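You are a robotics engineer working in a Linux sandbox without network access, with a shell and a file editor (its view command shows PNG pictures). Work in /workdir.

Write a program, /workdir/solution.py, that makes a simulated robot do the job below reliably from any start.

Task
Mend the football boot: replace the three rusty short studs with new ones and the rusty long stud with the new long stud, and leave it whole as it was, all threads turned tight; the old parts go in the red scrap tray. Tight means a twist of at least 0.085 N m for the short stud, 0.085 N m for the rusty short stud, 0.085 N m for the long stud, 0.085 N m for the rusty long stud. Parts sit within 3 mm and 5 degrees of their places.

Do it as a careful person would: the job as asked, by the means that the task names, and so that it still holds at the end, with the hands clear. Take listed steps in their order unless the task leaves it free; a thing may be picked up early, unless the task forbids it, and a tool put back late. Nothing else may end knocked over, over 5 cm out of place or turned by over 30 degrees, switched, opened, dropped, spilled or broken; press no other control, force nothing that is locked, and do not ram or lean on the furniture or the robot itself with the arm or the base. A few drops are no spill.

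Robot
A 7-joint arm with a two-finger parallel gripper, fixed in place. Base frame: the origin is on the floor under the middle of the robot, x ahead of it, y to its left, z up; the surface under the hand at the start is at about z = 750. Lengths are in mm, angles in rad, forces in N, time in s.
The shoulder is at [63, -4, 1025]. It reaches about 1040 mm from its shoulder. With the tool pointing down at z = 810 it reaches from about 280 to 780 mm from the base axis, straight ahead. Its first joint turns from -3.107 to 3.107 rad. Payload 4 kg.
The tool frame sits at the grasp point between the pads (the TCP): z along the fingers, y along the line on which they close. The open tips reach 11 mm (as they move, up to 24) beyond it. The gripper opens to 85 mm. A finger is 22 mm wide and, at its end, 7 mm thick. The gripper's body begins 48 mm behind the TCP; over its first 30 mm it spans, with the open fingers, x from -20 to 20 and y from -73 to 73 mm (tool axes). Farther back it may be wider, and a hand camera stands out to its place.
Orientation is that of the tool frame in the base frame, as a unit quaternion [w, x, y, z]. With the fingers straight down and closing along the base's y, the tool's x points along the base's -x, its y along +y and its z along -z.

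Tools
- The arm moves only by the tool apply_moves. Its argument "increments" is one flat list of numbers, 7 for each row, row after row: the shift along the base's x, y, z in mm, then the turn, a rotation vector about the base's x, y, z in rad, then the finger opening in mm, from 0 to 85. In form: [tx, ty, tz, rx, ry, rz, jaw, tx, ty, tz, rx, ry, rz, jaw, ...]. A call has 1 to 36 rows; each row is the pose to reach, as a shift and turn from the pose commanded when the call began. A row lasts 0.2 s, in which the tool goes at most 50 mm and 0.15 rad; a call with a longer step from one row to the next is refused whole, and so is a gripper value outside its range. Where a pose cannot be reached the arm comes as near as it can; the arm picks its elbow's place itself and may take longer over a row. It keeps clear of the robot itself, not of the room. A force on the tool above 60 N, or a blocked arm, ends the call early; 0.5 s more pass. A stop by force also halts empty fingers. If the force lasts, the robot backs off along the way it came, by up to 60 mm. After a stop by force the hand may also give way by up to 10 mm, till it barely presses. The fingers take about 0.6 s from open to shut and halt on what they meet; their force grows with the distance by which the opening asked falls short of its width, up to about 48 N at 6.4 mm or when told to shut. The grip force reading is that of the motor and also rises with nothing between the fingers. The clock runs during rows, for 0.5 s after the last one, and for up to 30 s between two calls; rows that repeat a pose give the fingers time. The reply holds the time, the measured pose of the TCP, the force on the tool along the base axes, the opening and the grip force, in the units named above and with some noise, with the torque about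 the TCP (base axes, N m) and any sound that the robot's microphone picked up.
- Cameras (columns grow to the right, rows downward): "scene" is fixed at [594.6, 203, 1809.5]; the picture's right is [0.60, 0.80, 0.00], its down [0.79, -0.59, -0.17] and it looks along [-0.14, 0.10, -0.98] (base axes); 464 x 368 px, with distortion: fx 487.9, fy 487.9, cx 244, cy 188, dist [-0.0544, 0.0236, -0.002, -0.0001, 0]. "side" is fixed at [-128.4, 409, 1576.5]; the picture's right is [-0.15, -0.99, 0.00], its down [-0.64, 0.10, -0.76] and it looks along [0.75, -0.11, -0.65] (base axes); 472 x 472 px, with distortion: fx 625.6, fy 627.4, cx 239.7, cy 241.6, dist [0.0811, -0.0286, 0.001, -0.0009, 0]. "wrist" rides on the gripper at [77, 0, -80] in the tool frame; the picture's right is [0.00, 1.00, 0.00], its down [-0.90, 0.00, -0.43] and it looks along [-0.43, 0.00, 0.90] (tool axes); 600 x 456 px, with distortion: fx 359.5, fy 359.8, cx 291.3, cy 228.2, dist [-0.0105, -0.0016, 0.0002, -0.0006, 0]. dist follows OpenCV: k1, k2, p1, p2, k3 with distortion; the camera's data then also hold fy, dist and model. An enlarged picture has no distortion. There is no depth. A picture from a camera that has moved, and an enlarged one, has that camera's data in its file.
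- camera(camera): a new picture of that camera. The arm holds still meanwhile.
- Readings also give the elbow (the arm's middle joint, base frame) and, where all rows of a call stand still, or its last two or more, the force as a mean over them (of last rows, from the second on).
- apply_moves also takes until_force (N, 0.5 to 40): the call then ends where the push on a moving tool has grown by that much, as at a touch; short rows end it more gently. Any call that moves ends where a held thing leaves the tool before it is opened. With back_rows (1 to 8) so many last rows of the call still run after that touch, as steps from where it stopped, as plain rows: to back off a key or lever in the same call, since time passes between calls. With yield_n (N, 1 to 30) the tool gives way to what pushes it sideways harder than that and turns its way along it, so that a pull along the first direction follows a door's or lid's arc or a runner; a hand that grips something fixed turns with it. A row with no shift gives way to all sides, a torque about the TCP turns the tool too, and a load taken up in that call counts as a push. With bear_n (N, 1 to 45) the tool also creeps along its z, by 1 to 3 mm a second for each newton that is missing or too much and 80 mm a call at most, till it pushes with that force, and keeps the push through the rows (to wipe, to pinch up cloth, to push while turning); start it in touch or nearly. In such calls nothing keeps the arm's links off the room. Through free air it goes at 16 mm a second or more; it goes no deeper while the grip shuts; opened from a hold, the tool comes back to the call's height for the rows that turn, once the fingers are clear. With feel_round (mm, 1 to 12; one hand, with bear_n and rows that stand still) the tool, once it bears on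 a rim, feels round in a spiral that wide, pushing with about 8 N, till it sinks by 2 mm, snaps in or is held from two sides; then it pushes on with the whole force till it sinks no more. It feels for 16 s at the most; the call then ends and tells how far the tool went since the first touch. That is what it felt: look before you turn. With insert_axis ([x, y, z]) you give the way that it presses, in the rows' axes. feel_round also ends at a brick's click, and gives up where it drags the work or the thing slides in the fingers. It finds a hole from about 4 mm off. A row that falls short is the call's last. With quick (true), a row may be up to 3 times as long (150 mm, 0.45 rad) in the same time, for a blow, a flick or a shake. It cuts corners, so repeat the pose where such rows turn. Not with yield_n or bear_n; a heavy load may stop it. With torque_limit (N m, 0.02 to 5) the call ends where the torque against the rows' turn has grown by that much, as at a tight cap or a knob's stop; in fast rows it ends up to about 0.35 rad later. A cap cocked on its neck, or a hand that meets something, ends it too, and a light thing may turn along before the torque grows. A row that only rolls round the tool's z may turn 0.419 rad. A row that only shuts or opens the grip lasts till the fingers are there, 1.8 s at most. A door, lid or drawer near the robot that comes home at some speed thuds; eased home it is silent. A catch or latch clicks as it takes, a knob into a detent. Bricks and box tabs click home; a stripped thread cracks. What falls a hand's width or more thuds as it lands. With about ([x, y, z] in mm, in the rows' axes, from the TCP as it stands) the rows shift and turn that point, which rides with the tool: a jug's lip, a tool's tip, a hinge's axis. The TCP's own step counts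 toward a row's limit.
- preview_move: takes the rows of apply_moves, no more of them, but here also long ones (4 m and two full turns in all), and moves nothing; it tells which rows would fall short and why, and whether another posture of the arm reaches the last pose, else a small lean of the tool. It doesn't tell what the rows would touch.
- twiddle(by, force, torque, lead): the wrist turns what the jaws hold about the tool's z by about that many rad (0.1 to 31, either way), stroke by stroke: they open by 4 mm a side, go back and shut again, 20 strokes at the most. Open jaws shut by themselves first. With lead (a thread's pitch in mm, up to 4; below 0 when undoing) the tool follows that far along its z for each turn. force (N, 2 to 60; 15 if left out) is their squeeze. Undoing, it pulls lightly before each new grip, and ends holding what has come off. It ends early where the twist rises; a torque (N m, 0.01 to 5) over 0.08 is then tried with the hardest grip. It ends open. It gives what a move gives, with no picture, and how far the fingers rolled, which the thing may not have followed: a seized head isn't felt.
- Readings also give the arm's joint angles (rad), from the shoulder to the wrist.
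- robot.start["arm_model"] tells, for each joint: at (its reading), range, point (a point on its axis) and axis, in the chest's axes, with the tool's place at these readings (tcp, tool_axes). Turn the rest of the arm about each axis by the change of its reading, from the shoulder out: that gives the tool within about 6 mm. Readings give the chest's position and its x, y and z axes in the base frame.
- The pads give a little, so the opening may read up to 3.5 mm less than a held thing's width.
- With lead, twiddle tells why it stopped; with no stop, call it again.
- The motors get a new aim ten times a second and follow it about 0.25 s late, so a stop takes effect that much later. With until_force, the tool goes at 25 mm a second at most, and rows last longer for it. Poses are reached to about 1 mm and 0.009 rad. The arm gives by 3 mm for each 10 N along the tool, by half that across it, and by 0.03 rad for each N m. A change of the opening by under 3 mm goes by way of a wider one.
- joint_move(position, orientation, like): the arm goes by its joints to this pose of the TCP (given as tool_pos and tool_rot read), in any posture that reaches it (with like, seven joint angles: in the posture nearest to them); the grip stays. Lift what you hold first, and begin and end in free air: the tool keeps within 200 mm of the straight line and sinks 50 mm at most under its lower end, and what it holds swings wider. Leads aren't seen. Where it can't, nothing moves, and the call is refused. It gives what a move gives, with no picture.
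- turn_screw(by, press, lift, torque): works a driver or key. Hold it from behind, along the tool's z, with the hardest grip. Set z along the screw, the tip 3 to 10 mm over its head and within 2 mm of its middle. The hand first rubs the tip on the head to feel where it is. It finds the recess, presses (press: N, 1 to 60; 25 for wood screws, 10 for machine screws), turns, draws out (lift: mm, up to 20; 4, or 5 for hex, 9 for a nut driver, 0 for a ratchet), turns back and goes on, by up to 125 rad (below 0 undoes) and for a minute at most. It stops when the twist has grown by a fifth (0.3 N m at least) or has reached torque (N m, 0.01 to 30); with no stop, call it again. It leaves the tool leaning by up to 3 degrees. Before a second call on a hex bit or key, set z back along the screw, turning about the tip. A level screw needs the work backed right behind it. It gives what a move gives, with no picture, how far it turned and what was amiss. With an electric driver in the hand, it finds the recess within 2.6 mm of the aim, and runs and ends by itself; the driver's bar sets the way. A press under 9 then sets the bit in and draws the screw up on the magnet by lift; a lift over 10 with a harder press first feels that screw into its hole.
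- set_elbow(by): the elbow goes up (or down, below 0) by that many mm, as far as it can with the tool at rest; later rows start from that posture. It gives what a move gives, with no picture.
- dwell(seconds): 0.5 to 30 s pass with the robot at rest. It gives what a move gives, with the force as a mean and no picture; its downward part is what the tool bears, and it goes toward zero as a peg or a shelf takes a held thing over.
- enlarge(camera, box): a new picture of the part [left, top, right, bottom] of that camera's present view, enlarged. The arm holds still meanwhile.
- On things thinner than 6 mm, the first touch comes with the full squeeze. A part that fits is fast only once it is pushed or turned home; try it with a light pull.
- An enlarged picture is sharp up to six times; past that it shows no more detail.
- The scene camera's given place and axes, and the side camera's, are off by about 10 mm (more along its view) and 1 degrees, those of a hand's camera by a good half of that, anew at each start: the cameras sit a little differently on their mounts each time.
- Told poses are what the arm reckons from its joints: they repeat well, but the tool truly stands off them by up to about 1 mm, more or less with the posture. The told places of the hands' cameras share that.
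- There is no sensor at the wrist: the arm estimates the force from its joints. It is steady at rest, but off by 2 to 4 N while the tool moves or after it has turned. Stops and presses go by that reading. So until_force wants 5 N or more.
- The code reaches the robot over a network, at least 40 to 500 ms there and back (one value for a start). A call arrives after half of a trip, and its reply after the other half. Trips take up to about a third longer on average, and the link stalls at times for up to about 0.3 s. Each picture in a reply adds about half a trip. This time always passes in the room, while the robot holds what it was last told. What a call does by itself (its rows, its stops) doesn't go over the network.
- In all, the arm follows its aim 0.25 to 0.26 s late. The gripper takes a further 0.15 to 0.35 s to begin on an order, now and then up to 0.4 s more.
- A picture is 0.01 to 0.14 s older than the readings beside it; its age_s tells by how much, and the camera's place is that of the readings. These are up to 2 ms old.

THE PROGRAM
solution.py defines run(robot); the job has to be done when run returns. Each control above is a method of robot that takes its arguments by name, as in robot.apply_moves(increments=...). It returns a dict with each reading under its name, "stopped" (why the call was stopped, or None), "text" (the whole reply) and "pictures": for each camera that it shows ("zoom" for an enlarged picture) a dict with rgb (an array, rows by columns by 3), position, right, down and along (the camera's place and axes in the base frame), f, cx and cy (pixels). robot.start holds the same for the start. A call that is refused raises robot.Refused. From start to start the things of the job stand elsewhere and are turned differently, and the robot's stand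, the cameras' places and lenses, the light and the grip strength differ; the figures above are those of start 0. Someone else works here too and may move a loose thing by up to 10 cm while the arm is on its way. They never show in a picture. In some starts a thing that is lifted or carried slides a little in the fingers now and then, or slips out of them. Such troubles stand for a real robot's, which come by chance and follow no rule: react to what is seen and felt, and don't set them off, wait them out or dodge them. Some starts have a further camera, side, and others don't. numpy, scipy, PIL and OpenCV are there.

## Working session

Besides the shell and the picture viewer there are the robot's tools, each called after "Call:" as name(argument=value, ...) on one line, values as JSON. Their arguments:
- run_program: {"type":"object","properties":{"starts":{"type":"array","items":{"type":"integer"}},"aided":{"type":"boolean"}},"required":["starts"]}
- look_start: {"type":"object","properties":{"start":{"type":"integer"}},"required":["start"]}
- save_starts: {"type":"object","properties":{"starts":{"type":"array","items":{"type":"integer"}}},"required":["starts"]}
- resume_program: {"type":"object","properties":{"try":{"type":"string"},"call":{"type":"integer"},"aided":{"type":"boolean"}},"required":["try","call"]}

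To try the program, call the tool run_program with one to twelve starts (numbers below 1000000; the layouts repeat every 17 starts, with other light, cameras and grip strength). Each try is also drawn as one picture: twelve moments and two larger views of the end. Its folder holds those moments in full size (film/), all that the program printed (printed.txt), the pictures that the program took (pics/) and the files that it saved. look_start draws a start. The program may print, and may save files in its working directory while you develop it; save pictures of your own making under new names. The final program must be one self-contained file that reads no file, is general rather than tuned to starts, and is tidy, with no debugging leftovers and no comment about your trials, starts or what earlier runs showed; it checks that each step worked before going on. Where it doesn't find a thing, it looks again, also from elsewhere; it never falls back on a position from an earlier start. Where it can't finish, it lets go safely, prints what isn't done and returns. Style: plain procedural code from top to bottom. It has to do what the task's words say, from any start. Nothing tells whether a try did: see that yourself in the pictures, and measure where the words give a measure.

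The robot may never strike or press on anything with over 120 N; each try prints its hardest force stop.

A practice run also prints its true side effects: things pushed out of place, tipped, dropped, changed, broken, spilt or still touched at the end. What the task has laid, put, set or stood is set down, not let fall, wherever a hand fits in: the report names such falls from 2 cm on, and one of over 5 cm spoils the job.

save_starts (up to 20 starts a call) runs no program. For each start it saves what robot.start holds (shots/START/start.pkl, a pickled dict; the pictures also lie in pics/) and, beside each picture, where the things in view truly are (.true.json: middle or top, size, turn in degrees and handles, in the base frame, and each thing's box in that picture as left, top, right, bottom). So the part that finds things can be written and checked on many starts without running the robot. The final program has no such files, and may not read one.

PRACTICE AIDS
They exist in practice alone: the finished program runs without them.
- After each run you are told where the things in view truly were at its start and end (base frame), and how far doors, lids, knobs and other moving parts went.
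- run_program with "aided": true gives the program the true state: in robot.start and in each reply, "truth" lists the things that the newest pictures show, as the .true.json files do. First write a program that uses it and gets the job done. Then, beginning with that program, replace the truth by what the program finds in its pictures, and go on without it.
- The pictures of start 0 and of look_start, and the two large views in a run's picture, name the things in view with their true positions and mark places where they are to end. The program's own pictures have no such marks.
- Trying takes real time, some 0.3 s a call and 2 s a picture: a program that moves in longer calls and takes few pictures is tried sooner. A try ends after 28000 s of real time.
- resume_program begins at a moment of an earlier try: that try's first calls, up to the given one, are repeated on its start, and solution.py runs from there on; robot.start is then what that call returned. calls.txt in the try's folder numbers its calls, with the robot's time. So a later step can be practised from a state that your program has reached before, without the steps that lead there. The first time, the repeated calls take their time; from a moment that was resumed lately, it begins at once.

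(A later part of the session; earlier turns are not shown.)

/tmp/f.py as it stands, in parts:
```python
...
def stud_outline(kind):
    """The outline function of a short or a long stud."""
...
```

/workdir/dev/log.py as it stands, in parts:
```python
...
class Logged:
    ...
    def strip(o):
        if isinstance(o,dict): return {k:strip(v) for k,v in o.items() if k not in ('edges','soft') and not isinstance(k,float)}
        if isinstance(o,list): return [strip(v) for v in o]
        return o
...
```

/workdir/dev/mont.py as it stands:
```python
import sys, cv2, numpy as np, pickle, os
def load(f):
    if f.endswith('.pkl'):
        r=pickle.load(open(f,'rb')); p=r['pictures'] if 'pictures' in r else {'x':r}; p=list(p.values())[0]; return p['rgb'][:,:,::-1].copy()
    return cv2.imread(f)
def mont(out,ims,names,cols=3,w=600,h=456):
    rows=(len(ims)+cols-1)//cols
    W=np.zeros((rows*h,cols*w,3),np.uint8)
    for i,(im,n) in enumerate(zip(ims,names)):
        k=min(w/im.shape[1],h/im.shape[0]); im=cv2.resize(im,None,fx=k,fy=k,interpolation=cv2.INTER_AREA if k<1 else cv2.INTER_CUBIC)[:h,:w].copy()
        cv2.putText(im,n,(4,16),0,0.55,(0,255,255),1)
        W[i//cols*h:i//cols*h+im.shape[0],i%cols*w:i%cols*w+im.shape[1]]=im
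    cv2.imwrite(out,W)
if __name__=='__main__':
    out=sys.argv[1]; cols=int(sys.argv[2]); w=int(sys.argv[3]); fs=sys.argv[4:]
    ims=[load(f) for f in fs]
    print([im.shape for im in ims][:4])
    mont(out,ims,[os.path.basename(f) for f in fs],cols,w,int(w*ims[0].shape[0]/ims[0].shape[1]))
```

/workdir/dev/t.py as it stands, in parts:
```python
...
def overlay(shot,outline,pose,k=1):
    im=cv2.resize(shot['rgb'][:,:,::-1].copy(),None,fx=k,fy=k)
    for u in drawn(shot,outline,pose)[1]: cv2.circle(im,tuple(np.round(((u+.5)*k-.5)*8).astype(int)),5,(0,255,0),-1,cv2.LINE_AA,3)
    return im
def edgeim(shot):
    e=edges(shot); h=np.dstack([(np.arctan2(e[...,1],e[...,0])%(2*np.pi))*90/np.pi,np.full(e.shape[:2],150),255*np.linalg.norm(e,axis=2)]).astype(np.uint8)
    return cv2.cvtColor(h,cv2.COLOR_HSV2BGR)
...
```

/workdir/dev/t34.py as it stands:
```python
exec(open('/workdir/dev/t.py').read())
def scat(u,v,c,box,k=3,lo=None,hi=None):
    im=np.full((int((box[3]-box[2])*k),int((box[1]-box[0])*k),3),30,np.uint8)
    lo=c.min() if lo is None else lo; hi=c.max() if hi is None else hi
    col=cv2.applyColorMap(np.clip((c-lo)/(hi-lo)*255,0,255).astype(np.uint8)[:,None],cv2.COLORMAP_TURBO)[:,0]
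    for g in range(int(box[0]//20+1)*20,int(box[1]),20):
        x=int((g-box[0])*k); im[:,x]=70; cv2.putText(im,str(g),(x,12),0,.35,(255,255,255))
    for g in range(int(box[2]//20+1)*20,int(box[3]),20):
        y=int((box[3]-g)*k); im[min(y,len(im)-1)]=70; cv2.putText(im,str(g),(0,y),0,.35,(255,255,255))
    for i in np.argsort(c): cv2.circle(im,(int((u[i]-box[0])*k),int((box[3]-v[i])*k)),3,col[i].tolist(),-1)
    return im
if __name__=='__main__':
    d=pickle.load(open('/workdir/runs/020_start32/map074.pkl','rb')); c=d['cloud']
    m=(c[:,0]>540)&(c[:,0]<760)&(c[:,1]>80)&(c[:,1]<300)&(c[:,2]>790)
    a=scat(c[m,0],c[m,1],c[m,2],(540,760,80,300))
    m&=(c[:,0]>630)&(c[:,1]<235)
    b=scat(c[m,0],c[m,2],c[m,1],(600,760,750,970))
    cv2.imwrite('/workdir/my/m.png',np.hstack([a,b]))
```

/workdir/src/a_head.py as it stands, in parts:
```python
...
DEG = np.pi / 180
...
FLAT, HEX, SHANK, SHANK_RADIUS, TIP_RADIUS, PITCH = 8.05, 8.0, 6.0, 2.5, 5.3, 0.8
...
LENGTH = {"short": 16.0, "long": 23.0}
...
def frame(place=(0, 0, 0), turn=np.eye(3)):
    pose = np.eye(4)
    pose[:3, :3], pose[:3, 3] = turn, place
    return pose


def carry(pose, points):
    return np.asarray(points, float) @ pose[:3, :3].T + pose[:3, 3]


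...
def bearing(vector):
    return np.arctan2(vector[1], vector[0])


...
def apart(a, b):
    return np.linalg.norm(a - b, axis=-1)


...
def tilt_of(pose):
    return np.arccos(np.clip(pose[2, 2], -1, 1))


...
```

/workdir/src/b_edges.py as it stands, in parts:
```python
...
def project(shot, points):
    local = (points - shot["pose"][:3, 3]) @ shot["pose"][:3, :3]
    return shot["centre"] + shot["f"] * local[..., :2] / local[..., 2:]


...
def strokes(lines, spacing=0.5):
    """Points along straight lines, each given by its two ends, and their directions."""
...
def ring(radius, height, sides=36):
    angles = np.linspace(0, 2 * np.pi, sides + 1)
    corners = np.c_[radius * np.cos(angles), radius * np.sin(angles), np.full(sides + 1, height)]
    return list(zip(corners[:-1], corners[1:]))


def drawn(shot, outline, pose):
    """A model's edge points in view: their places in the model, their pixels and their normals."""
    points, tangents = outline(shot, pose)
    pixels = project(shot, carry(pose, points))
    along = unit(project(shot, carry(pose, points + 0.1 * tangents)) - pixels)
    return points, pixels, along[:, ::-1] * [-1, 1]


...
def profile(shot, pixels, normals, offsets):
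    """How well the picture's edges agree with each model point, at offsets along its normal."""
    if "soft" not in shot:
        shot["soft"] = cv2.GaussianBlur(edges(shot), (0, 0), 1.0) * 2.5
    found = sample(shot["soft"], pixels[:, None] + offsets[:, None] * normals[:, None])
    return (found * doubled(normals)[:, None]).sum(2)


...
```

View /workdir/my/m.png

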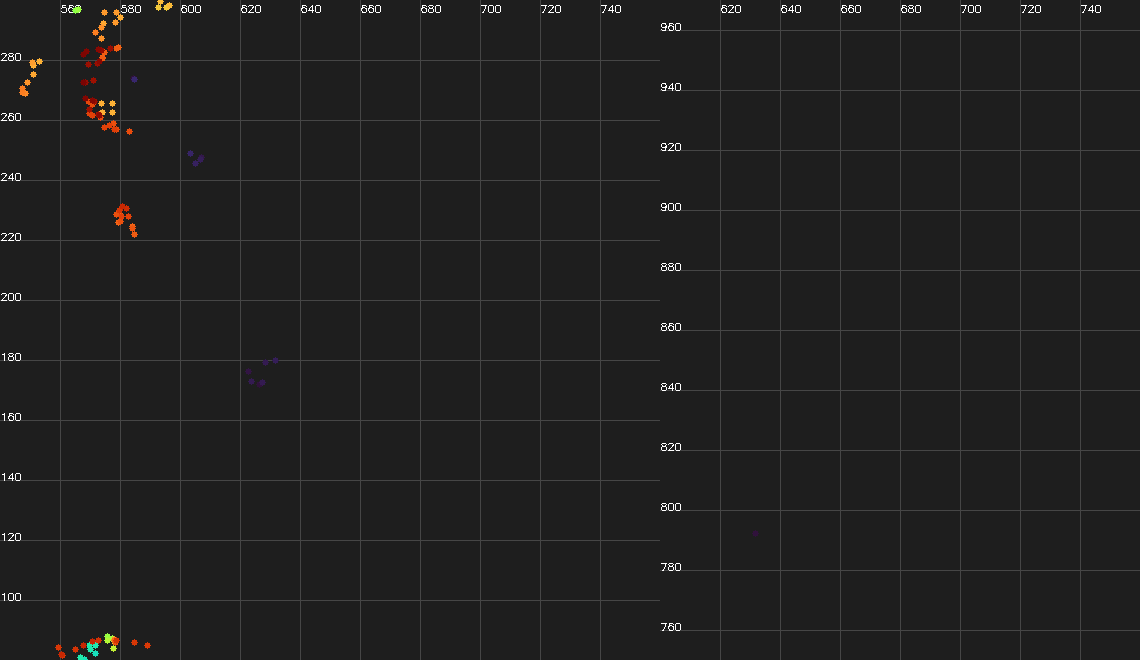

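```bash
cd /workdir && cat > dev/t35.py <<'E'
exec(open('/workdir/dev/t34.py').read().split("if __name__")[0])
ims=[]
for f in sys.argv[1:]:
    d=pickle.load(open('/workdir/runs/'+f+'.pkl','rb')); c=d['cloud']; q=carry(np.linalg.inv(frame(d['boot'][:3,3]*[1,1,0],d['boot'][:3,:3])),c)
    m=(q[:,2]>790)
    ims.append(scat(q[m,0],q[m,1],q[m,2],(-80,220,-320,400),1.1,790,970)); print(f,d['boot'][:3,3].round(),bearing(d['boot'][:3,0])/DEG)
cv2.imwrite('/workdir/my/m.png',np.hstack(ims))
E
sed -i 's/),3,col/),2,col/' dev/t34.py; ls runs/020_start27/map*; python3 dev/t35.py 020_start32/map001 020_start32/map054 020_start32/map074 020_start27/map001; grep -n ">> plan\|>> survey\|TROUBLE" runs/020_start27/log.txt | cut -c1-200 | tail -22
```

```text
runs/020_start27/map001.pkl
runs/020_start27/map053.pkl
runs/020_start27/map072.pkl
runs/020_start27/map124.pkl
020_start32/map001 [569. -20. 905.] 1.6458546336902535
020_start32/map054 [569. -20. 905.] 1.6458546336902535
020_start32/map074 [569. -20. 905.] 1.6458546336902535
020_start27/map001 [567. -71. 905.] 0.03315034790637663
134:    >> plan [454.96, -206.93, 787.73] roll -89.95 pitch 0.0 far [454.96, -206.93, 976.0] gap 12.0 cpu 0.53
184:    >> plan [499.79, 103.69, 783.51] roll -21.98 pitch 6.0 far [499.79, 103.69, 976.0] gap 8.94 cpu 0.67
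198:    >> plan [553.41, -188.45, 945.14] roll 52.95 pitch 5.86 far [553.41, -188.45, 980.14] gap 12.0 cpu 0.06
219:    >> plan [555.33, -187.39, 941.14] roll 52.83 pitch 0.0 far [555.33, -187.39, 976.14] gap 12.0 cpu 0.01
269:    >> plan [601.25, -187.31, 941.14] roll -70.94 pitch 0.0 far [601.25, -187.31, 976.14] gap 9.85 cpu 0.02
304:    >> plan [458.46, -168.72, 786.87] roll 90.03 pitch 0.0 far [400.73, -144.28, 976.0] gap 7.87 cpu 1.87
364:    >> plan [564.4, 107.05, 798.52] roll -14.96 pitch 30.0 far [507.06, 94.88, 976.0] gap 11.71 cpu 0.57
378:    >> plan [596.73, -190.83, 946.24] roll 59.61 pitch 29.58 far [596.73, -190.83, 981.24] gap 12.0 cpu 0.05
399:    >> plan [601.2, -187.43, 941.14] roll 59.0 pitch 0.0 far [601.2, -187.43, 976.14] gap 12.0 cpu 0.01
444:    >> plan [607.21, -135.54, 941.14] roll -76.32 pitch 0.0 far [607.21, -135.54, 976.14] gap 12.0 cpu 0.02
486:    >> plan [492.9, -195.9, 785.47] roll -149.66 pitch -15.0 far [492.9, -195.9, 976.0] gap 3.32 cpu 1.97
571:    >> survey sole 906.0 tray [469.14, -186.59, 778.0] on sole 5 spots [[457.0, -204.0, 769.0], [488.0, -198.0, 765.0], [460.0, -167.0, 769.0], [628.0, 102.0, 783.0], [440.0, -137.0, 774.0], [593.
722:    >> survey sole 906.0 tray [461.14, -186.59, 778.0] on sole 3 spots [[547.0, -6.0, 833.0], [541.0, -76.0, 848.0], [536.0, -170.0, 891.0], [561.0, 1.0, 770.0], [459.0, -167.0, 769.0], [456.0, -2
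919:    >> plan [599.77, 71.29, 798.77] roll 55.28 pitch -20.0 far [599.77, 71.29, 976.0] gap 11.55 cpu 1.03
935:    >> plan [612.06, -134.62, 946.56] roll 23.66 pitch -19.78 far [612.06, -134.62, 981.56] gap 12.0 cpu 0.05
956:    >> plan [607.31, -135.49, 941.14] roll 82.84 pitch 0.0 far [607.31, -135.49, 976.14] gap 12.0 cpu 0.02
1002:    >> plan [556.86, -5.39, 941.14] roll -89.23 pitch 0.0 far [556.86, -5.39, 976.14] gap 12.0 cpu 0.03
1040:    >> plan [430.1, -170.28, 785.69] roll 0.0 pitch 15.0 far [430.1, -170.28, 976.0] gap 0.8 cpu 0.61
1108:    >> survey sole 906.0 tray [477.14, -188.59, 778.0] on sole 5 spots [[677.0, -215.0, 878.0], [754.0, -99.0, 815.0], [456.0, -204.0, 769.0], [487.0, -198.0, 764.0], [461.0, -167.0, 769.0], [627
1192:    >> plan [628.59, 100.27, 797.11] roll 52.04 pitch 6.0 far [570.38, 90.0, 976.0] gap 4.9 cpu 1.48
1207:    >> plan [555.44, -6.48, 945.55] roll 40.74 pitch 6.04 far [555.44, -6.48, 980.55] gap 12.0 cpu 0.07
1228:    >> plan [556.86, -5.65, 941.14] roll 40.62 pitch 0.0 far [556.86, -5.65, 976.14] gap 12.0 cpu 0.02
```

View /workdir/my/m.png

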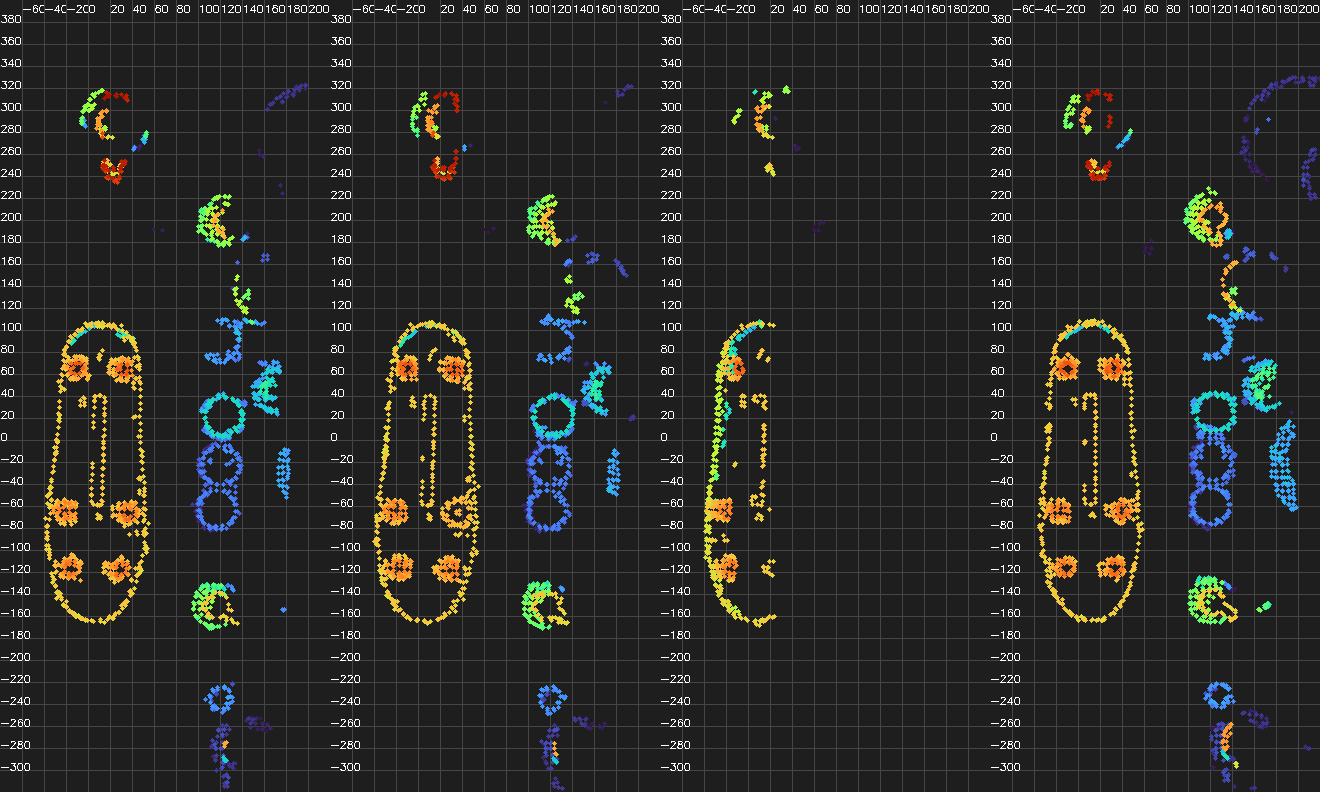

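```bash
cd /workdir
cat > dev/t36.py <<'E'
exec(open('/workdir/dev/t.py').read())
res=pickle.load(open(sys.argv[1] if len(sys.argv)>1 else '/workdir/my/idres.pkl','rb'))
ok=0
for f,place,truth,r,cpu in res:
    t=min(truth,key=lambda t:apart(np.array(t['centre']),place)); kind='long' if 'long' in t['name'] else 'short'; rusty='rusty' in t['name']
    if r is None: print(f[14:],'NONE',t['name'],t['centre'],t['tilt'],(place-t['centre']).round()); continue
    c=carry(r.pose,[0,0,(LENGTH[kind]-SHANK)/2]); e=c-t['centre']
    if r.kind!=kind or r.rusty!=rusty or abs(e).max()>2.5 or abs(tilt_of(r.pose)/DEG-t['tilt'])>10:
        print(f[14:],'BAD',t['name'],t['centre'],t['tilt'],'->',r.kind,r.rusty,round(r.score,2),round(float(r.redness),2),e.round(1),round(tilt_of(r.pose)/DEG))
    else: ok+=1
print(ok,len(res))
for name in ('short stud','long stud','rusty short stud','rusty long stud'):
    v=[(r.redness,r.score) for f,p,tr,r,c in res if r and min(tr,key=lambda t:apart(np.array(t['centre']),p))['name']==name]
    print(name,len(v),np.percentile(v,[0,2,50,98,100],axis=0).T.round(2).tolist())
E
python3 dev/t36.py
```

```text
016_start1/id018.pkl BAD short stud [292.0, -558.0, 923.0] 0 -> long False 0.53 -0.0 [-0.1  1.5 -1.1] 0
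016_start1/id054.pkl BAD short stud [483.0, -361.0, 775.0] 0 -> short False 0.66 0.0 [-1.5  0.6  2.8] 0
020_start22/id063.pkl NONE rusty short stud [594.0, -309.0, 764.0] 61 [-11.  -8.   3.]
020_start22/id064.pkl NONE rusty short stud [594.0, -309.0, 764.0] 61 [-11.  -8.   3.]
020_start25/id014.pkl BAD short stud [480.0, -210.0, 761.0] 0 -> long False 0.63 -0.01 [ 0.  -0.2  0.7] 0
020_start25/id059.pkl BAD short stud [480.0, -210.0, 761.0] 0 -> long False 0.63 -0.01 [-0.1 -0.1  1.3] 0
020_start25/id073.pkl BAD long stud [621.0, 57.0, 778.0] 0 -> long False 0.65 0.06 [ 0.  -1.2  3.8] 0
020_start25/id079.pkl BAD short stud [480.0, -210.0, 761.0] 0 -> long False 0.65 -0.01 [-0.1  0.   0.7] 0
020_start27/id070.pkl BAD short stud [598.0, 67.0, 775.0] 0 -> long False 0.66 0.02 [-0.2  0.3  0.7] 0
020_start27/id125.pkl NONE rusty long stud [431.0, -171.0, 767.0] 29 [3. 4. 3.]
020_start27/id126.pkl NONE rusty long stud [431.0, -171.0, 767.0] 29 [3. 4. 3.]
020_start27/id129.pkl BAD rusty short stud [456.0, -206.0, 765.0] 0 -> short True 0.52 0.27 [-0.5  0.8  3.5] 0
020_start30/id033.pkl BAD short stud [618.0, 23.0, 775.0] 0 -> long False 0.66 0.01 [ 0.4  0.1 -0. ] 0
020_start30/id066.pkl BAD short stud [618.0, 23.0, 775.0] 0 -> long False 0.66 0.01 [ 0.3 -0.1  0.3] 0
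020_start30/id100.pkl BAD short stud [618.0, 23.0, 775.0] 0 -> long False 0.67 0.01 [0.5 0.1 0. ] 0
020_start31/id049.pkl BAD rusty short stud [664.0, -190.0, 762.0] 90 -> short True 0.63 0.29 [17.2 13.7 -0.3] 90
020_start31/id060.pkl BAD rusty short stud [664.0, -190.0, 762.0] 90 -> short True 0.61 0.28 [16.9 13.9 -1.2] 90
020_start31/id081.pkl BAD rusty short stud [665.0, -190.0, 762.0] 90 -> short True 0.59 0.28 [15.8 13.9 -0.7] 90
020_start31/id094.pkl BAD rusty short stud [665.0, -190.0, 762.0] 90 -> short True 0.57 0.29 [15.9 13.8 -0.5] 90
020_start32/id050.pkl BAD short stud [597.0, 136.0, 775.0] 0 -> long False 0.66 -0.02 [-0.3  0.9 -0.6] 0
020_start32/id065.pkl BAD short stud [597.0, 136.0, 775.0] 0 -> long False 0.64 -0.02 [-0.   0.8  0. ] 0
463 484
short stud 184 [[-0.02, -0.01, -0.01, 0.01, 0.02], [0.45, 0.56, 0.66, 0.7, 0.71]]
long stud 68 [[-0.01, -0.01, -0.01, 0.14, 0.14], [0.55, 0.56, 0.63, 0.68, 0.74]]
rusty short stud 185 [[0.27, 0.27, 0.28, 0.29, 0.3], [0.49, 0.51, 0.63, 0.7, 0.7]]
rusty long stud 43 [[0.26, 0.26, 0.27, 0.31, 0.31], [0.5, 0.53, 0.62, 0.67, 0.67]]
```

```bash
cd /workdir && cat > dev/t37.py <<'E'
exec(open('/workdir/dev/t.py').read())
res={f[14:-4]:(f,p,t,r) for f,p,t,r,c in pickle.load(open('/workdir/my/idres.pkl','rb'))}
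rows=[]
for n in sys.argv[1:]:
    f,p,t,r=res[n]; d=pickle.load(open(f,'rb')); row=[]
    for s in d['shots']:
        c=project(s,r.place if r else p).astype(int); h=80
        for im in (s['rgb'][:,:,::-1],edgeim(s),overlay(s,stud_outline(r.kind),r.pose) if r else s['rgb'][:,:,::-1]):
            im=cv2.copyMakeBorder(np.ascontiguousarray(im),h,h,h,h,0)[c[1]:c[1]+2*h,c[0]:c[0]+2*h]; row.append(cv2.resize(im,(240,240)))
    rows.append(np.hstack(row))
cv2.imwrite('/workdir/my/m.png',np.vstack(rows))
E
python3 dev/t37.py 020_start25/id014 020_start30/id033 020_start32/id050 020_start32/id053 020_start32/id031
```

```text
(no output)
```

View /workdir/my/m.png

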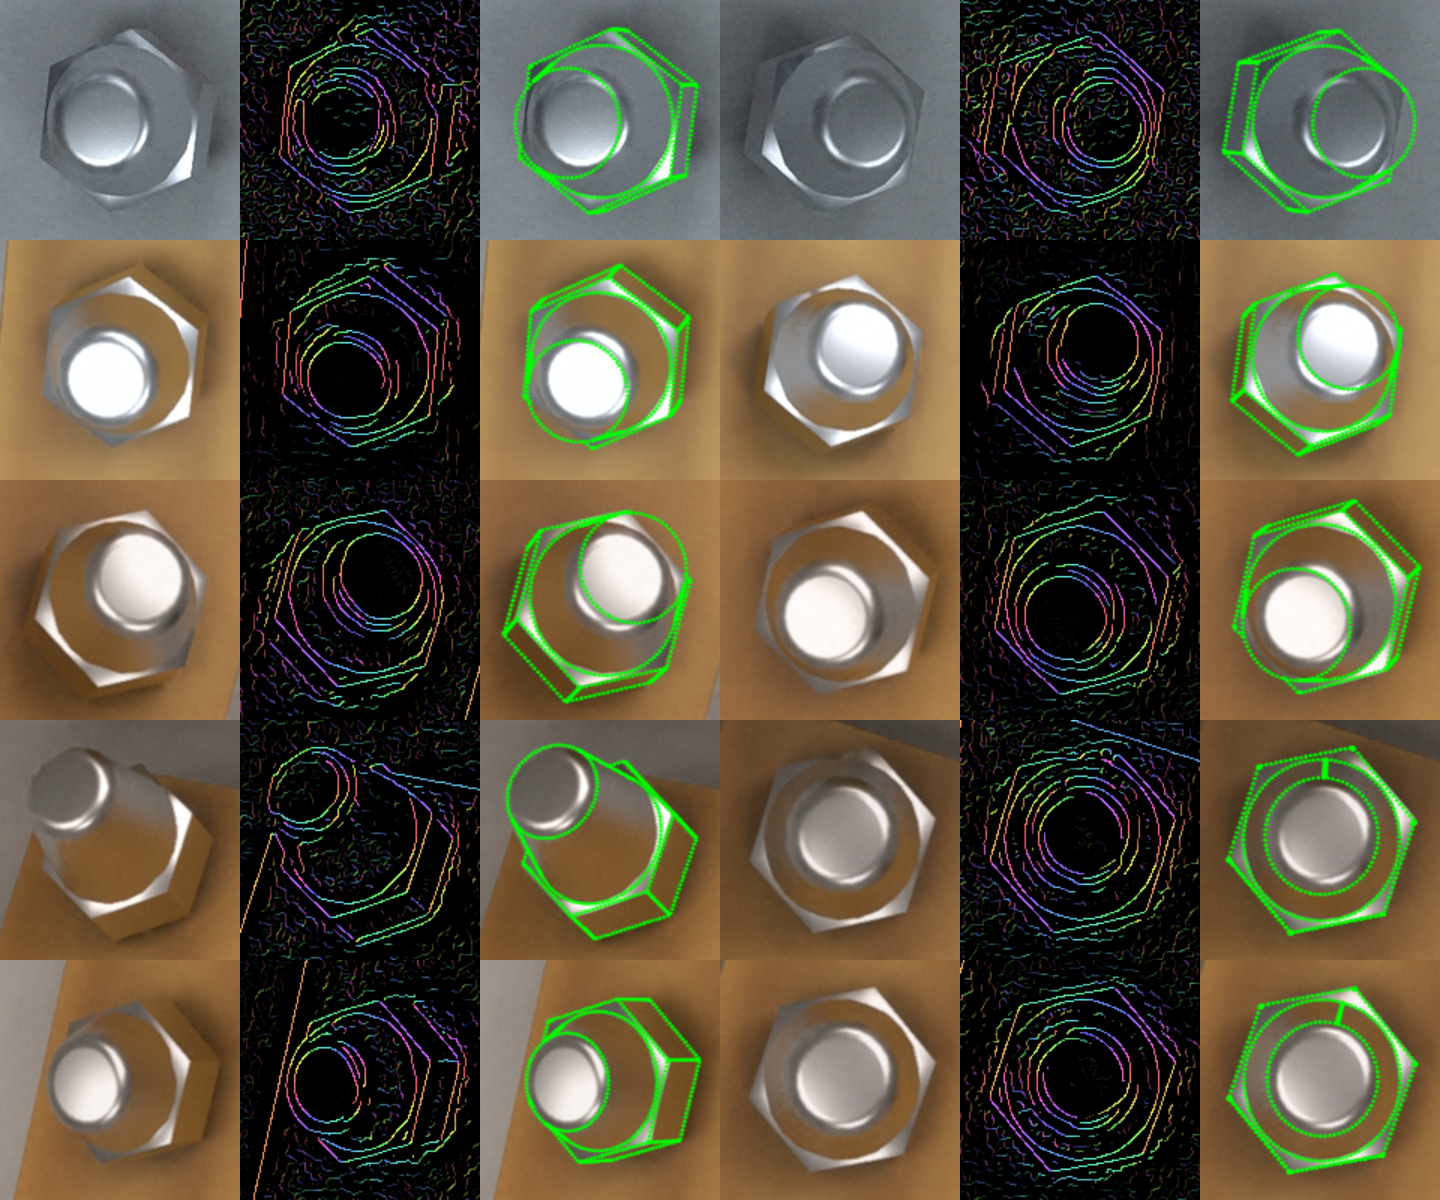

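```bash
cd /workdir && cat > dev/t38.py <<'E'
exec(open('/workdir/dev/t.py').read())
res=pickle.load(open('/workdir/my/idres.pkl','rb'))
def tip_score(shots,pose,length,mode):
    fits=[]
    for shot in shots:
        row=[]
        for radius in np.arange(3.0,5.5,0.2):
            _,pixels,normals=drawn(shot,lambda *_:strokes(ring(radius,length-0.5),2),pose)
            fit=profile(shot,pixels,normals,np.array([-1.,0,1])).max(1)
            row.append(fit)
        fits.append(row)
    fits=np.clip(np.array(fits),-1,1) # shot, radius, angle
    opp=np.minimum(fits,np.roll(fits,18,2))
    return [fits.mean(2).max(1).mean(), opp.mean(2).max(1).mean(), fits.mean(), opp.mean(), fits.mean((0,2)).max(), opp.mean((0,2)).max()]
out=[]
for f,place,truth,r,cpu in res:
    t=min(truth,key=lambda t:apart(np.array(t['centre']),place)); kind='long' if 'long' in t['name'] else 'short'
    if r is None or t['tilt']>10 or tilt_of(r.pose)>.2: continue
    shots=pickle.load(open(f,'rb'))['shots']
    s=np.array(tip_score(shots,r.pose,16,0)); l=np.array(tip_score(shots,r.pose,23,0))
    out.append((f[14:-4],t['name'],r.kind,(s-l)*(1 if kind=='short' else -1)))
pickle.dump(out,open('/workdir/my/tip.pkl','wb'))
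m=np.array([o[3] for o in out]); print(len(m)); print(np.percentile(m,[0,1,3,10,50],axis=0).round(2))
for o in sorted(out,key=lambda o:o[3][3])[:14]: print(o[:3],o[3].round(2))
E
time python3 dev/t38.py
```

```text
446
[[ 0.15  0.07 -0.03  0.04  0.16  0.09]
 [ 0.19  0.13  0.05  0.04  0.19  0.12]
 [ 0.23  0.16  0.06  0.05  0.22  0.15]
 [ 0.26  0.2   0.07  0.07  0.26  0.19]
 [ 0.34  0.31  0.2   0.15  0.33  0.28]]
('020_start21/id066', 'rusty long stud', 'long') [0.2  0.13 0.1  0.04 0.22 0.12]
('016_start12/id025', 'rusty short stud', 'short') [0.28 0.15 0.07 0.04 0.29 0.18]
('020_start32/id061', 'rusty short stud', 'short') [0.27 0.21 0.07 0.04 0.28 0.23]
('016_start7/id063', 'rusty long stud', 'long') [0.2  0.08 0.11 0.04 0.17 0.09]
('016_start12/id008', 'rusty short stud', 'short') [0.26 0.19 0.03 0.04 0.29 0.19]
('016_start1/id004', 'rusty short stud', 'short') [0.23 0.17 0.07 0.05 0.21 0.17]
('016_start12/id006', 'rusty short stud', 'short') [0.3  0.21 0.07 0.05 0.31 0.2 ]
('020_start21/id008', 'rusty short stud', 'short') [0.23 0.17 0.07 0.05 0.28 0.19]
('016_start1/id021', 'rusty short stud', 'short') [0.19 0.07 0.06 0.05 0.22 0.09]
('020_start19/id004', 'rusty short stud', 'short') [0.31 0.21 0.09 0.05 0.26 0.22]
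('020_start26/id076', 'rusty long stud', 'long') [0.21 0.13 0.13 0.05 0.21 0.13]
('016_start1/id008', 'rusty short stud', 'short') [0.23 0.18 0.06 0.05 0.23 0.17]
('016_start1/id007', 'rusty long stud', 'long') [0.18 0.11 0.1  0.05 0.17 0.11]
('016_start1/id040', 'rusty short stud', 'short') [0.25 0.17 0.07 0.05 0.26 0.18]
real	0m55.146s
user	0m54.804s
sys	0m1.078s
```

```bash
cd /workdir && python3 - <<'E'
import glob,re,numpy as np
for f in sorted(glob.glob('runs/01[6-9]_*/log.txt')+glob.glob('runs/020_*/log.txt')):
    L=open(f).read().split('\n'); n=0; out=[]; t=0; tg=None
    for i,l in enumerate(L):
        m=re.search(r'\| t: ([\d.]+)',l)
        if m: t=float(m.group(1))
        if '>> close' in l or 'has come off' in l: tg=t
        m=re.search(r'>> hold\d+ (\[.*?\]) -> (\[.*?\]) pitch (\S+) -> (\S+) best (\S+)(.*)',l)
        if m:
            n+=1; a,b=np.array(eval(m.group(1))),np.array(eval(m.group(2)))
            e=re.search(r'err (\[.*?\])',l); e=np.array(eval(e.group(1))) if e else np.ones(3)*9
            if abs(a-b).max()>.5 or abs(e).max()>2: out.append('   L%d t=%d %s'%(i+1,t,l.strip()[:190]))
        if 'heard' in l or 'left the tool' in l and '>>' not in l: out.append('   L%d t=%d since grip %d: %s'%(i+1,t,t-(tg or 0),re.sub(r'.*joint angles: \[.*?\]','',l)[:120]))
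    if n: print(f,n,'holds; end t',t); print('\n'.join(out[:12])) if out else 0
E
```

```text
runs/016_start1/log.txt 16 holds; end t 2819.4
   L547 t=1862 >> hold056 [-0.62, 0.0, 26.66] -> [-0.62, 0.0, 26.66] pitch 5.75 -> 5.75 best 0.38 TRUTH short stud err [-1.0, 1.4, 2.4] yaw -125.0(87) tilt 4(0)
   L553 t=1868 >> hold057 [-0.62, 0.0, 26.66] -> [0.23, 0.0, 28.31] pitch 5.75 -> 5.75 best 0.4 TRUTH short stud err [1.4, 0.6, 0.9] yaw -42.0(169) tilt 3(0)
   L735 t=2555 >> hold077 [-2.47, 0.0, 27.96] -> [-2.47, 0.0, 27.96] pitch 12.06 -> 12.06 best 0.43 TRUTH long stud err [-2.4, 0.3, -2.5] yaw -146.0(63) tilt 2(0)
   L741 t=2560 >> hold078 [-2.47, 0.0, 27.96] -> [-2.47, 0.0, 27.96] pitch 12.06 -> 12.06 best 0.43 TRUTH long stud err [-2.2, 1.4, -1.9] yaw -159.0(50) tilt 2(0)
runs/016_start11/log.txt 3 holds; end t 967.7
   L132 t=386 >> hold011 [-0.54, 0.0, 27.21] -> [-0.54, 0.0, 27.21] pitch -0.16 -> -0.16 best 0.54 TRUTH rusty short stud err [0.1, -0.4, 2.1] yaw 41.0(71) tilt 0(0)
runs/016_start12/log.txt 10 holds; end t 1634.7
   L127 t=381 >> hold010 [0.31, 0.0, 28.49] -> [0.23, 0.0, 26.64] pitch 0.08 -> 0.08 best 0.45 TRUTH rusty short stud err [0.5, 0.3, 0.5] yaw -122.0(-93) tilt 0(0)
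runs/016_start14/log.txt 9 holds; end t 2356.3
runs/016_start3/log.txt 16 holds; end t 3499.7
   L546 t=1283 >> hold044 [-0.52, 0.0, 26.52] -> [1.18, 0.0, 28.36] pitch 0.47 -> 0.47 best 0.5 TRUTH rusty short stud err [-0.1, 0.2, 1.1] yaw -86.0(-56) tilt 0(0)
   L1381 t=3190 >> hold150 [-0.4, 0.0, 26.82] -> [-0.25, 0.0, 28.57] pitch -0.2 -> -0.2 best 0.45 TRUTH rusty long stud err [0.7, 0.7, 1.1] yaw 73.0(103) tilt 15(15)
runs/016_start6/log.txt 16 holds; end t 3384.7
runs/016_start7/log.txt 16 holds; end t 2743.2
   L133 t=393 >> hold011 [-0.17, 0.0, 26.68] -> [1.27, 0.0, 28.26] pitch -0.32 -> -0.32 best 0.51 TRUTH rusty short stud err [0.5, -0.5, 1.3] yaw 53.0(85) tilt 0(0)
   L288 t=999 >> hold026 [0.14, 0.0, 26.45] -> [0.58, 0.0, 28.09] pitch 0.16 -> 0.16 best 0.51 TRUTH rusty short stud err [0.1, 1.1, 1.4] yaw -129.0(-99) tilt 0(1)
   L541 t=1736 >> hold058 [-0.45, 0.0, 26.47] -> [-0.45, 0.0, 26.47] pitch 5.88 -> 5.88 best 0.41 TRUTH short stud err [-1.9, 2.8, -0.3] yaw -73.0(63) tilt 0(0)
   L547 t=1741 >> hold059 [-0.45, 0.0, 26.47] -> [1.58, 0.0, 26.45] pitch 5.88 -> 5.88 best 0.42 TRUTH short stud err [-0.2, -0.1, 0.0] yaw 14.0(159) tilt 0(0)
   L644 t=2264 >> hold065 [-0.86, 0.0, 26.63] -> [-0.86, 0.0, 26.63] pitch 0.0 -> 0.0 best 0.34 TRUTH rusty long stud err [1.2, 1.2, -2.8] yaw -120.0(-90) tilt 0(0)
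   L653 t=2285 >> hold066 [-0.86, 0.0, 26.63] -> [-0.86, 0.0, 26.63] pitch 0.0 -> 0.0 best 0.28 TRUTH rusty long stud err [0.9, 1.3, -3.0] yaw -101.0(-72) tilt 0(0)
runs/016_start9/log.txt 12 holds; end t 2089.9
   L469 t=1648 >> hold047 [0.13, 0.0, 27.03] -> [0.13, 0.0, 27.03] pitch 0.16 -> 0.16 best 0.43 TRUTH rusty short stud err [1.1, -0.8, 2.5] yaw 65.0(95) tilt 0(0)
runs/018_start28/log.txt 8 holds; end t 891.4
   L130 t=363 >> hold011 [-0.87, 0.0, 26.79] -> [-0.87, 0.0, 26.79] pitch -0.08 -> -0.08 best 0.48 TRUTH rusty short stud err [0.2, 0.6, 2.4] yaw -169.0(41) tilt 0(1)
runs/020_start17/log.txt 13 holds; end t 3632.8
runs/020_start19/log.txt 8 holds; end t 1803.6
   L268 t=985 >> hold023 [-0.56, 0.0, 26.9] -> [1.01, 0.0, 27.3] pitch 0.0 -> 0.0 best 0.44 TRUTH rusty short stud err [0.1, 0.2, -0.3] yaw 1.0(-149) tilt 0(1)
   L587 t=1439 since grip 329:  ; heard: thud
   L589 t=1440 since grip 330:  ; stopped in row 1: the held thing left the tool; the commanded pose is now the measured one
runs/020_start21/log.txt 16 holds; end t 3504.5
   L357 t=1289 >> hold038 [-9.18, 0.0, 26.31] -> [-9.18, 0.0, 26.31] pitch 29.94 -> 29.94 best 0.43 TRUTH short stud err [1.0, 0.6, 2.2] yaw -40.0(110) tilt 0(0)
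runs/020_start22/log.txt 16 holds; end t 3111.7
runs/020_start25/log.txt 14 holds; end t 9665.8
   L137 t=411 >> hold011 [0.12, 0.0, 26.94] -> [0.09, 0.0, 28.72] pitch -0.16 -> -0.16 best 0.41 TRUTH rusty short stud err [-0.5, 0.5, 0.9] yaw -4.0(26) tilt 0(1)
   L202 t=517 >> hold021 [-8.43, 0.0, 26.5] -> [-8.43, 0.0, 26.5] pitch 30.05 -> 30.05 best 0.4 TRUTH short stud err [-0.0, 0.4, 2.1] yaw -93.0(57) tilt 0(0)
   L318 t=1134 >> hold029 [0.07, 0.0, 27.53] -> [0.07, 0.0, 27.53] pitch -0.32 -> -0.32 best 0.46 TRUTH rusty short stud err [0.6, 1.1, 2.7] yaw -31.0(-2) tilt 15(14)
   L383 t=1287 >> hold039 [-12.3, 0.0, 25.23] -> [-12.3, 0.0, 25.23] pitch 50.32 -> 50.32 best 0.29 TRUTH short stud err [1.3, 0.7, 3.8] yaw -61.0(120) tilt 7(0)
   L493 t=1873 >> hold046 [-0.58, 0.0, 26.66] -> [0.04, 0.0, 28.57] pitch 0.0 -> 0.0 best 0.35 TRUTH rusty short stud err [-0.0, -0.0, 1.5] yaw -60.0(-26) tilt 30(30)
   L4226 t=8954 >> hold591 [-0.27, 0.0, 27.13] -> [-0.27, 0.0, 27.13] pitch 0.0 -> 0.0 best 0.44 TRUTH rusty long stud err [0.3, -0.4, 2.4] yaw 28.0(58) tilt 0(0)
   L4257 t=9005 >> hold595 [-8.92, 0.0, 26.49] -> [-8.92, 0.0, 26.49] pitch 29.78 -> 29.78 best 0.45 TRUTH short stud err [-0.2, -0.3, 4.1] yaw -65.0(85) tilt 0(0)
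   L4263 t=9010 >> hold596 [-8.92, 0.0, 26.49] -> [-8.92, 0.0, 26.49] pitch 29.78 -> 29.78 best 0.42 TRUTH short stud err [0.5, 0.3, 4.1] yaw 0.0(150) tilt 0(0)
   L4288 t=9040 since grip 38:  ; heard: thud
   L4290 t=9042 since grip 40:  ; stopped in row 1: the held thing left the tool; the commanded pose is now the measured one
runs/020_start26/log.txt 16 holds; end t 3227.1
   L659 t=2220 >> hold071 [-1.08, 0.0, 26.12] -> [0.93, 0.0, 26.8] pitch 5.84 -> 5.84 best 0.5 TRUTH short stud err [-0.7, 0.2, 0.1] yaw -77.0(73) tilt 3(0)
runs/020_start27/log.txt 16 holds; end t 4085.4
   L481 t=1878 >> hold046 [0.05, 0.0, 26.21] -> [0.05, 0.0, 26.21] pitch 0.24 -> 0.24 best 0.45 TRUTH rusty short stud err [0.0, -0.3, 2.5] yaw -102.0(-71) tilt 0(0)
   L491 t=1904 >> hold047 [0.05, 0.0, 26.21] -> [0.05, 0.0, 26.21] pitch 0.24 -> 0.24 best 0.47 TRUTH rusty short stud err [-0.4, -0.5, 3.7] yaw -84.0(-55) tilt 14(15)
   L933 t=2927 >> hold113 [4.64, 0.0, 27.63] -> [4.64, 0.0, 27.63] pitch -19.78 -> -19.78 best 0.48 TRUTH short stud err [0.2, 1.3, 2.3] yaw -85.0(63) tilt 1(1)
runs/020_start30/log.txt 14 holds; end t 8880.8
   L280 t=1068 >> hold023 [-0.27, 0.0, 26.37] -> [-0.27, 0.0, 26.37] pitch -0.0 -> -0.0 best 0.47 TRUTH rusty short stud err [-0.1, -0.4, 2.8] yaw -131.0(-101) tilt 0(0)
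   L289 t=1091 >> hold024 [-0.27, 0.0, 26.37] -> [-0.27, 0.0, 26.37] pitch -0.0 -> -0.0 best 0.45 TRUTH rusty short stud err [-0.3, 0.2, 2.6] yaw 82.0(113) tilt 0(0)
   L3835 t=8145 >> hold473 [-9.12, 0.0, 26.73] -> [-9.12, 0.0, 26.73] pitch 30.27 -> 30.27 best 0.5 TRUTH short stud err [0.9, 0.1, 3.8] yaw -89.0(60) tilt 1(0)
   L3841 t=8150 >> hold474 [-9.12, 0.0, 26.73] -> [-9.12, 0.0, 26.73] pitch 30.27 -> 30.27 best 0.54 TRUTH short stud err [-0.2, 0.3, 4.2] yaw -59.0(90) tilt 1(0)
runs/020_start31/log.txt 16 holds; end t 3645.2
runs/020_start32/log.txt 14 holds; end t 9056.3
   L3771 t=8135 >> hold500 [0.48, 0.0, 26.34] -> [-1.23, 0.0, 27.23] pitch -0.49 -> -0.49 best 0.45 TRUTH rusty long stud err [0.1, 0.6, -0.3] yaw 119.0(-31) tilt 1(1)
   L3914 t=8371 >> hold517 [-1.25, 0.0, 26.08] -> [-1.25, 0.0, 26.08] pitch 6.05 -> 6.05 best 0.38 TRUTH short stud err [-1.2, 1.7, 2.4] yaw -77.0(72) tilt 7(0)
   L3920 t=8376 >> hold518 [-1.25, 0.0, 26.08] -> [-1.25, 0.0, 26.08] pitch 6.05 -> 6.05 best 0.39 TRUTH short stud err [-1.5, -0.8, 3.9] yaw -10.0(140) tilt 7(0)
   L4140 t=8651 since grip 283:  ; heard: thud
   L4142 t=8652 since grip 284:  ; stopped in row 1: the held thing left the tool; the commanded pose is now the measured one
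runs/020_start33/log.txt 16 holds; end t 3145.1
   L290 t=1057 >> hold027 [-0.16, 0.0, 26.36] -> [-0.16, 0.0, 26.36] pitch -0.0 -> -0.0 best 0.38 TRUTH rusty short stud err [0.7, -0.2, 2.7] yaw 0.0(-150) tilt 0(0)
   L298 t=1075 >> hold028 [-0.16, 0.0, 26.36] -> [-0.16, 0.0, 26.36] pitch -0.0 -> -0.0 best 0.5 TRUTH rusty short stud err [-0.3, 0.6, 2.1] yaw -161.0(49) tilt 0(0)
```

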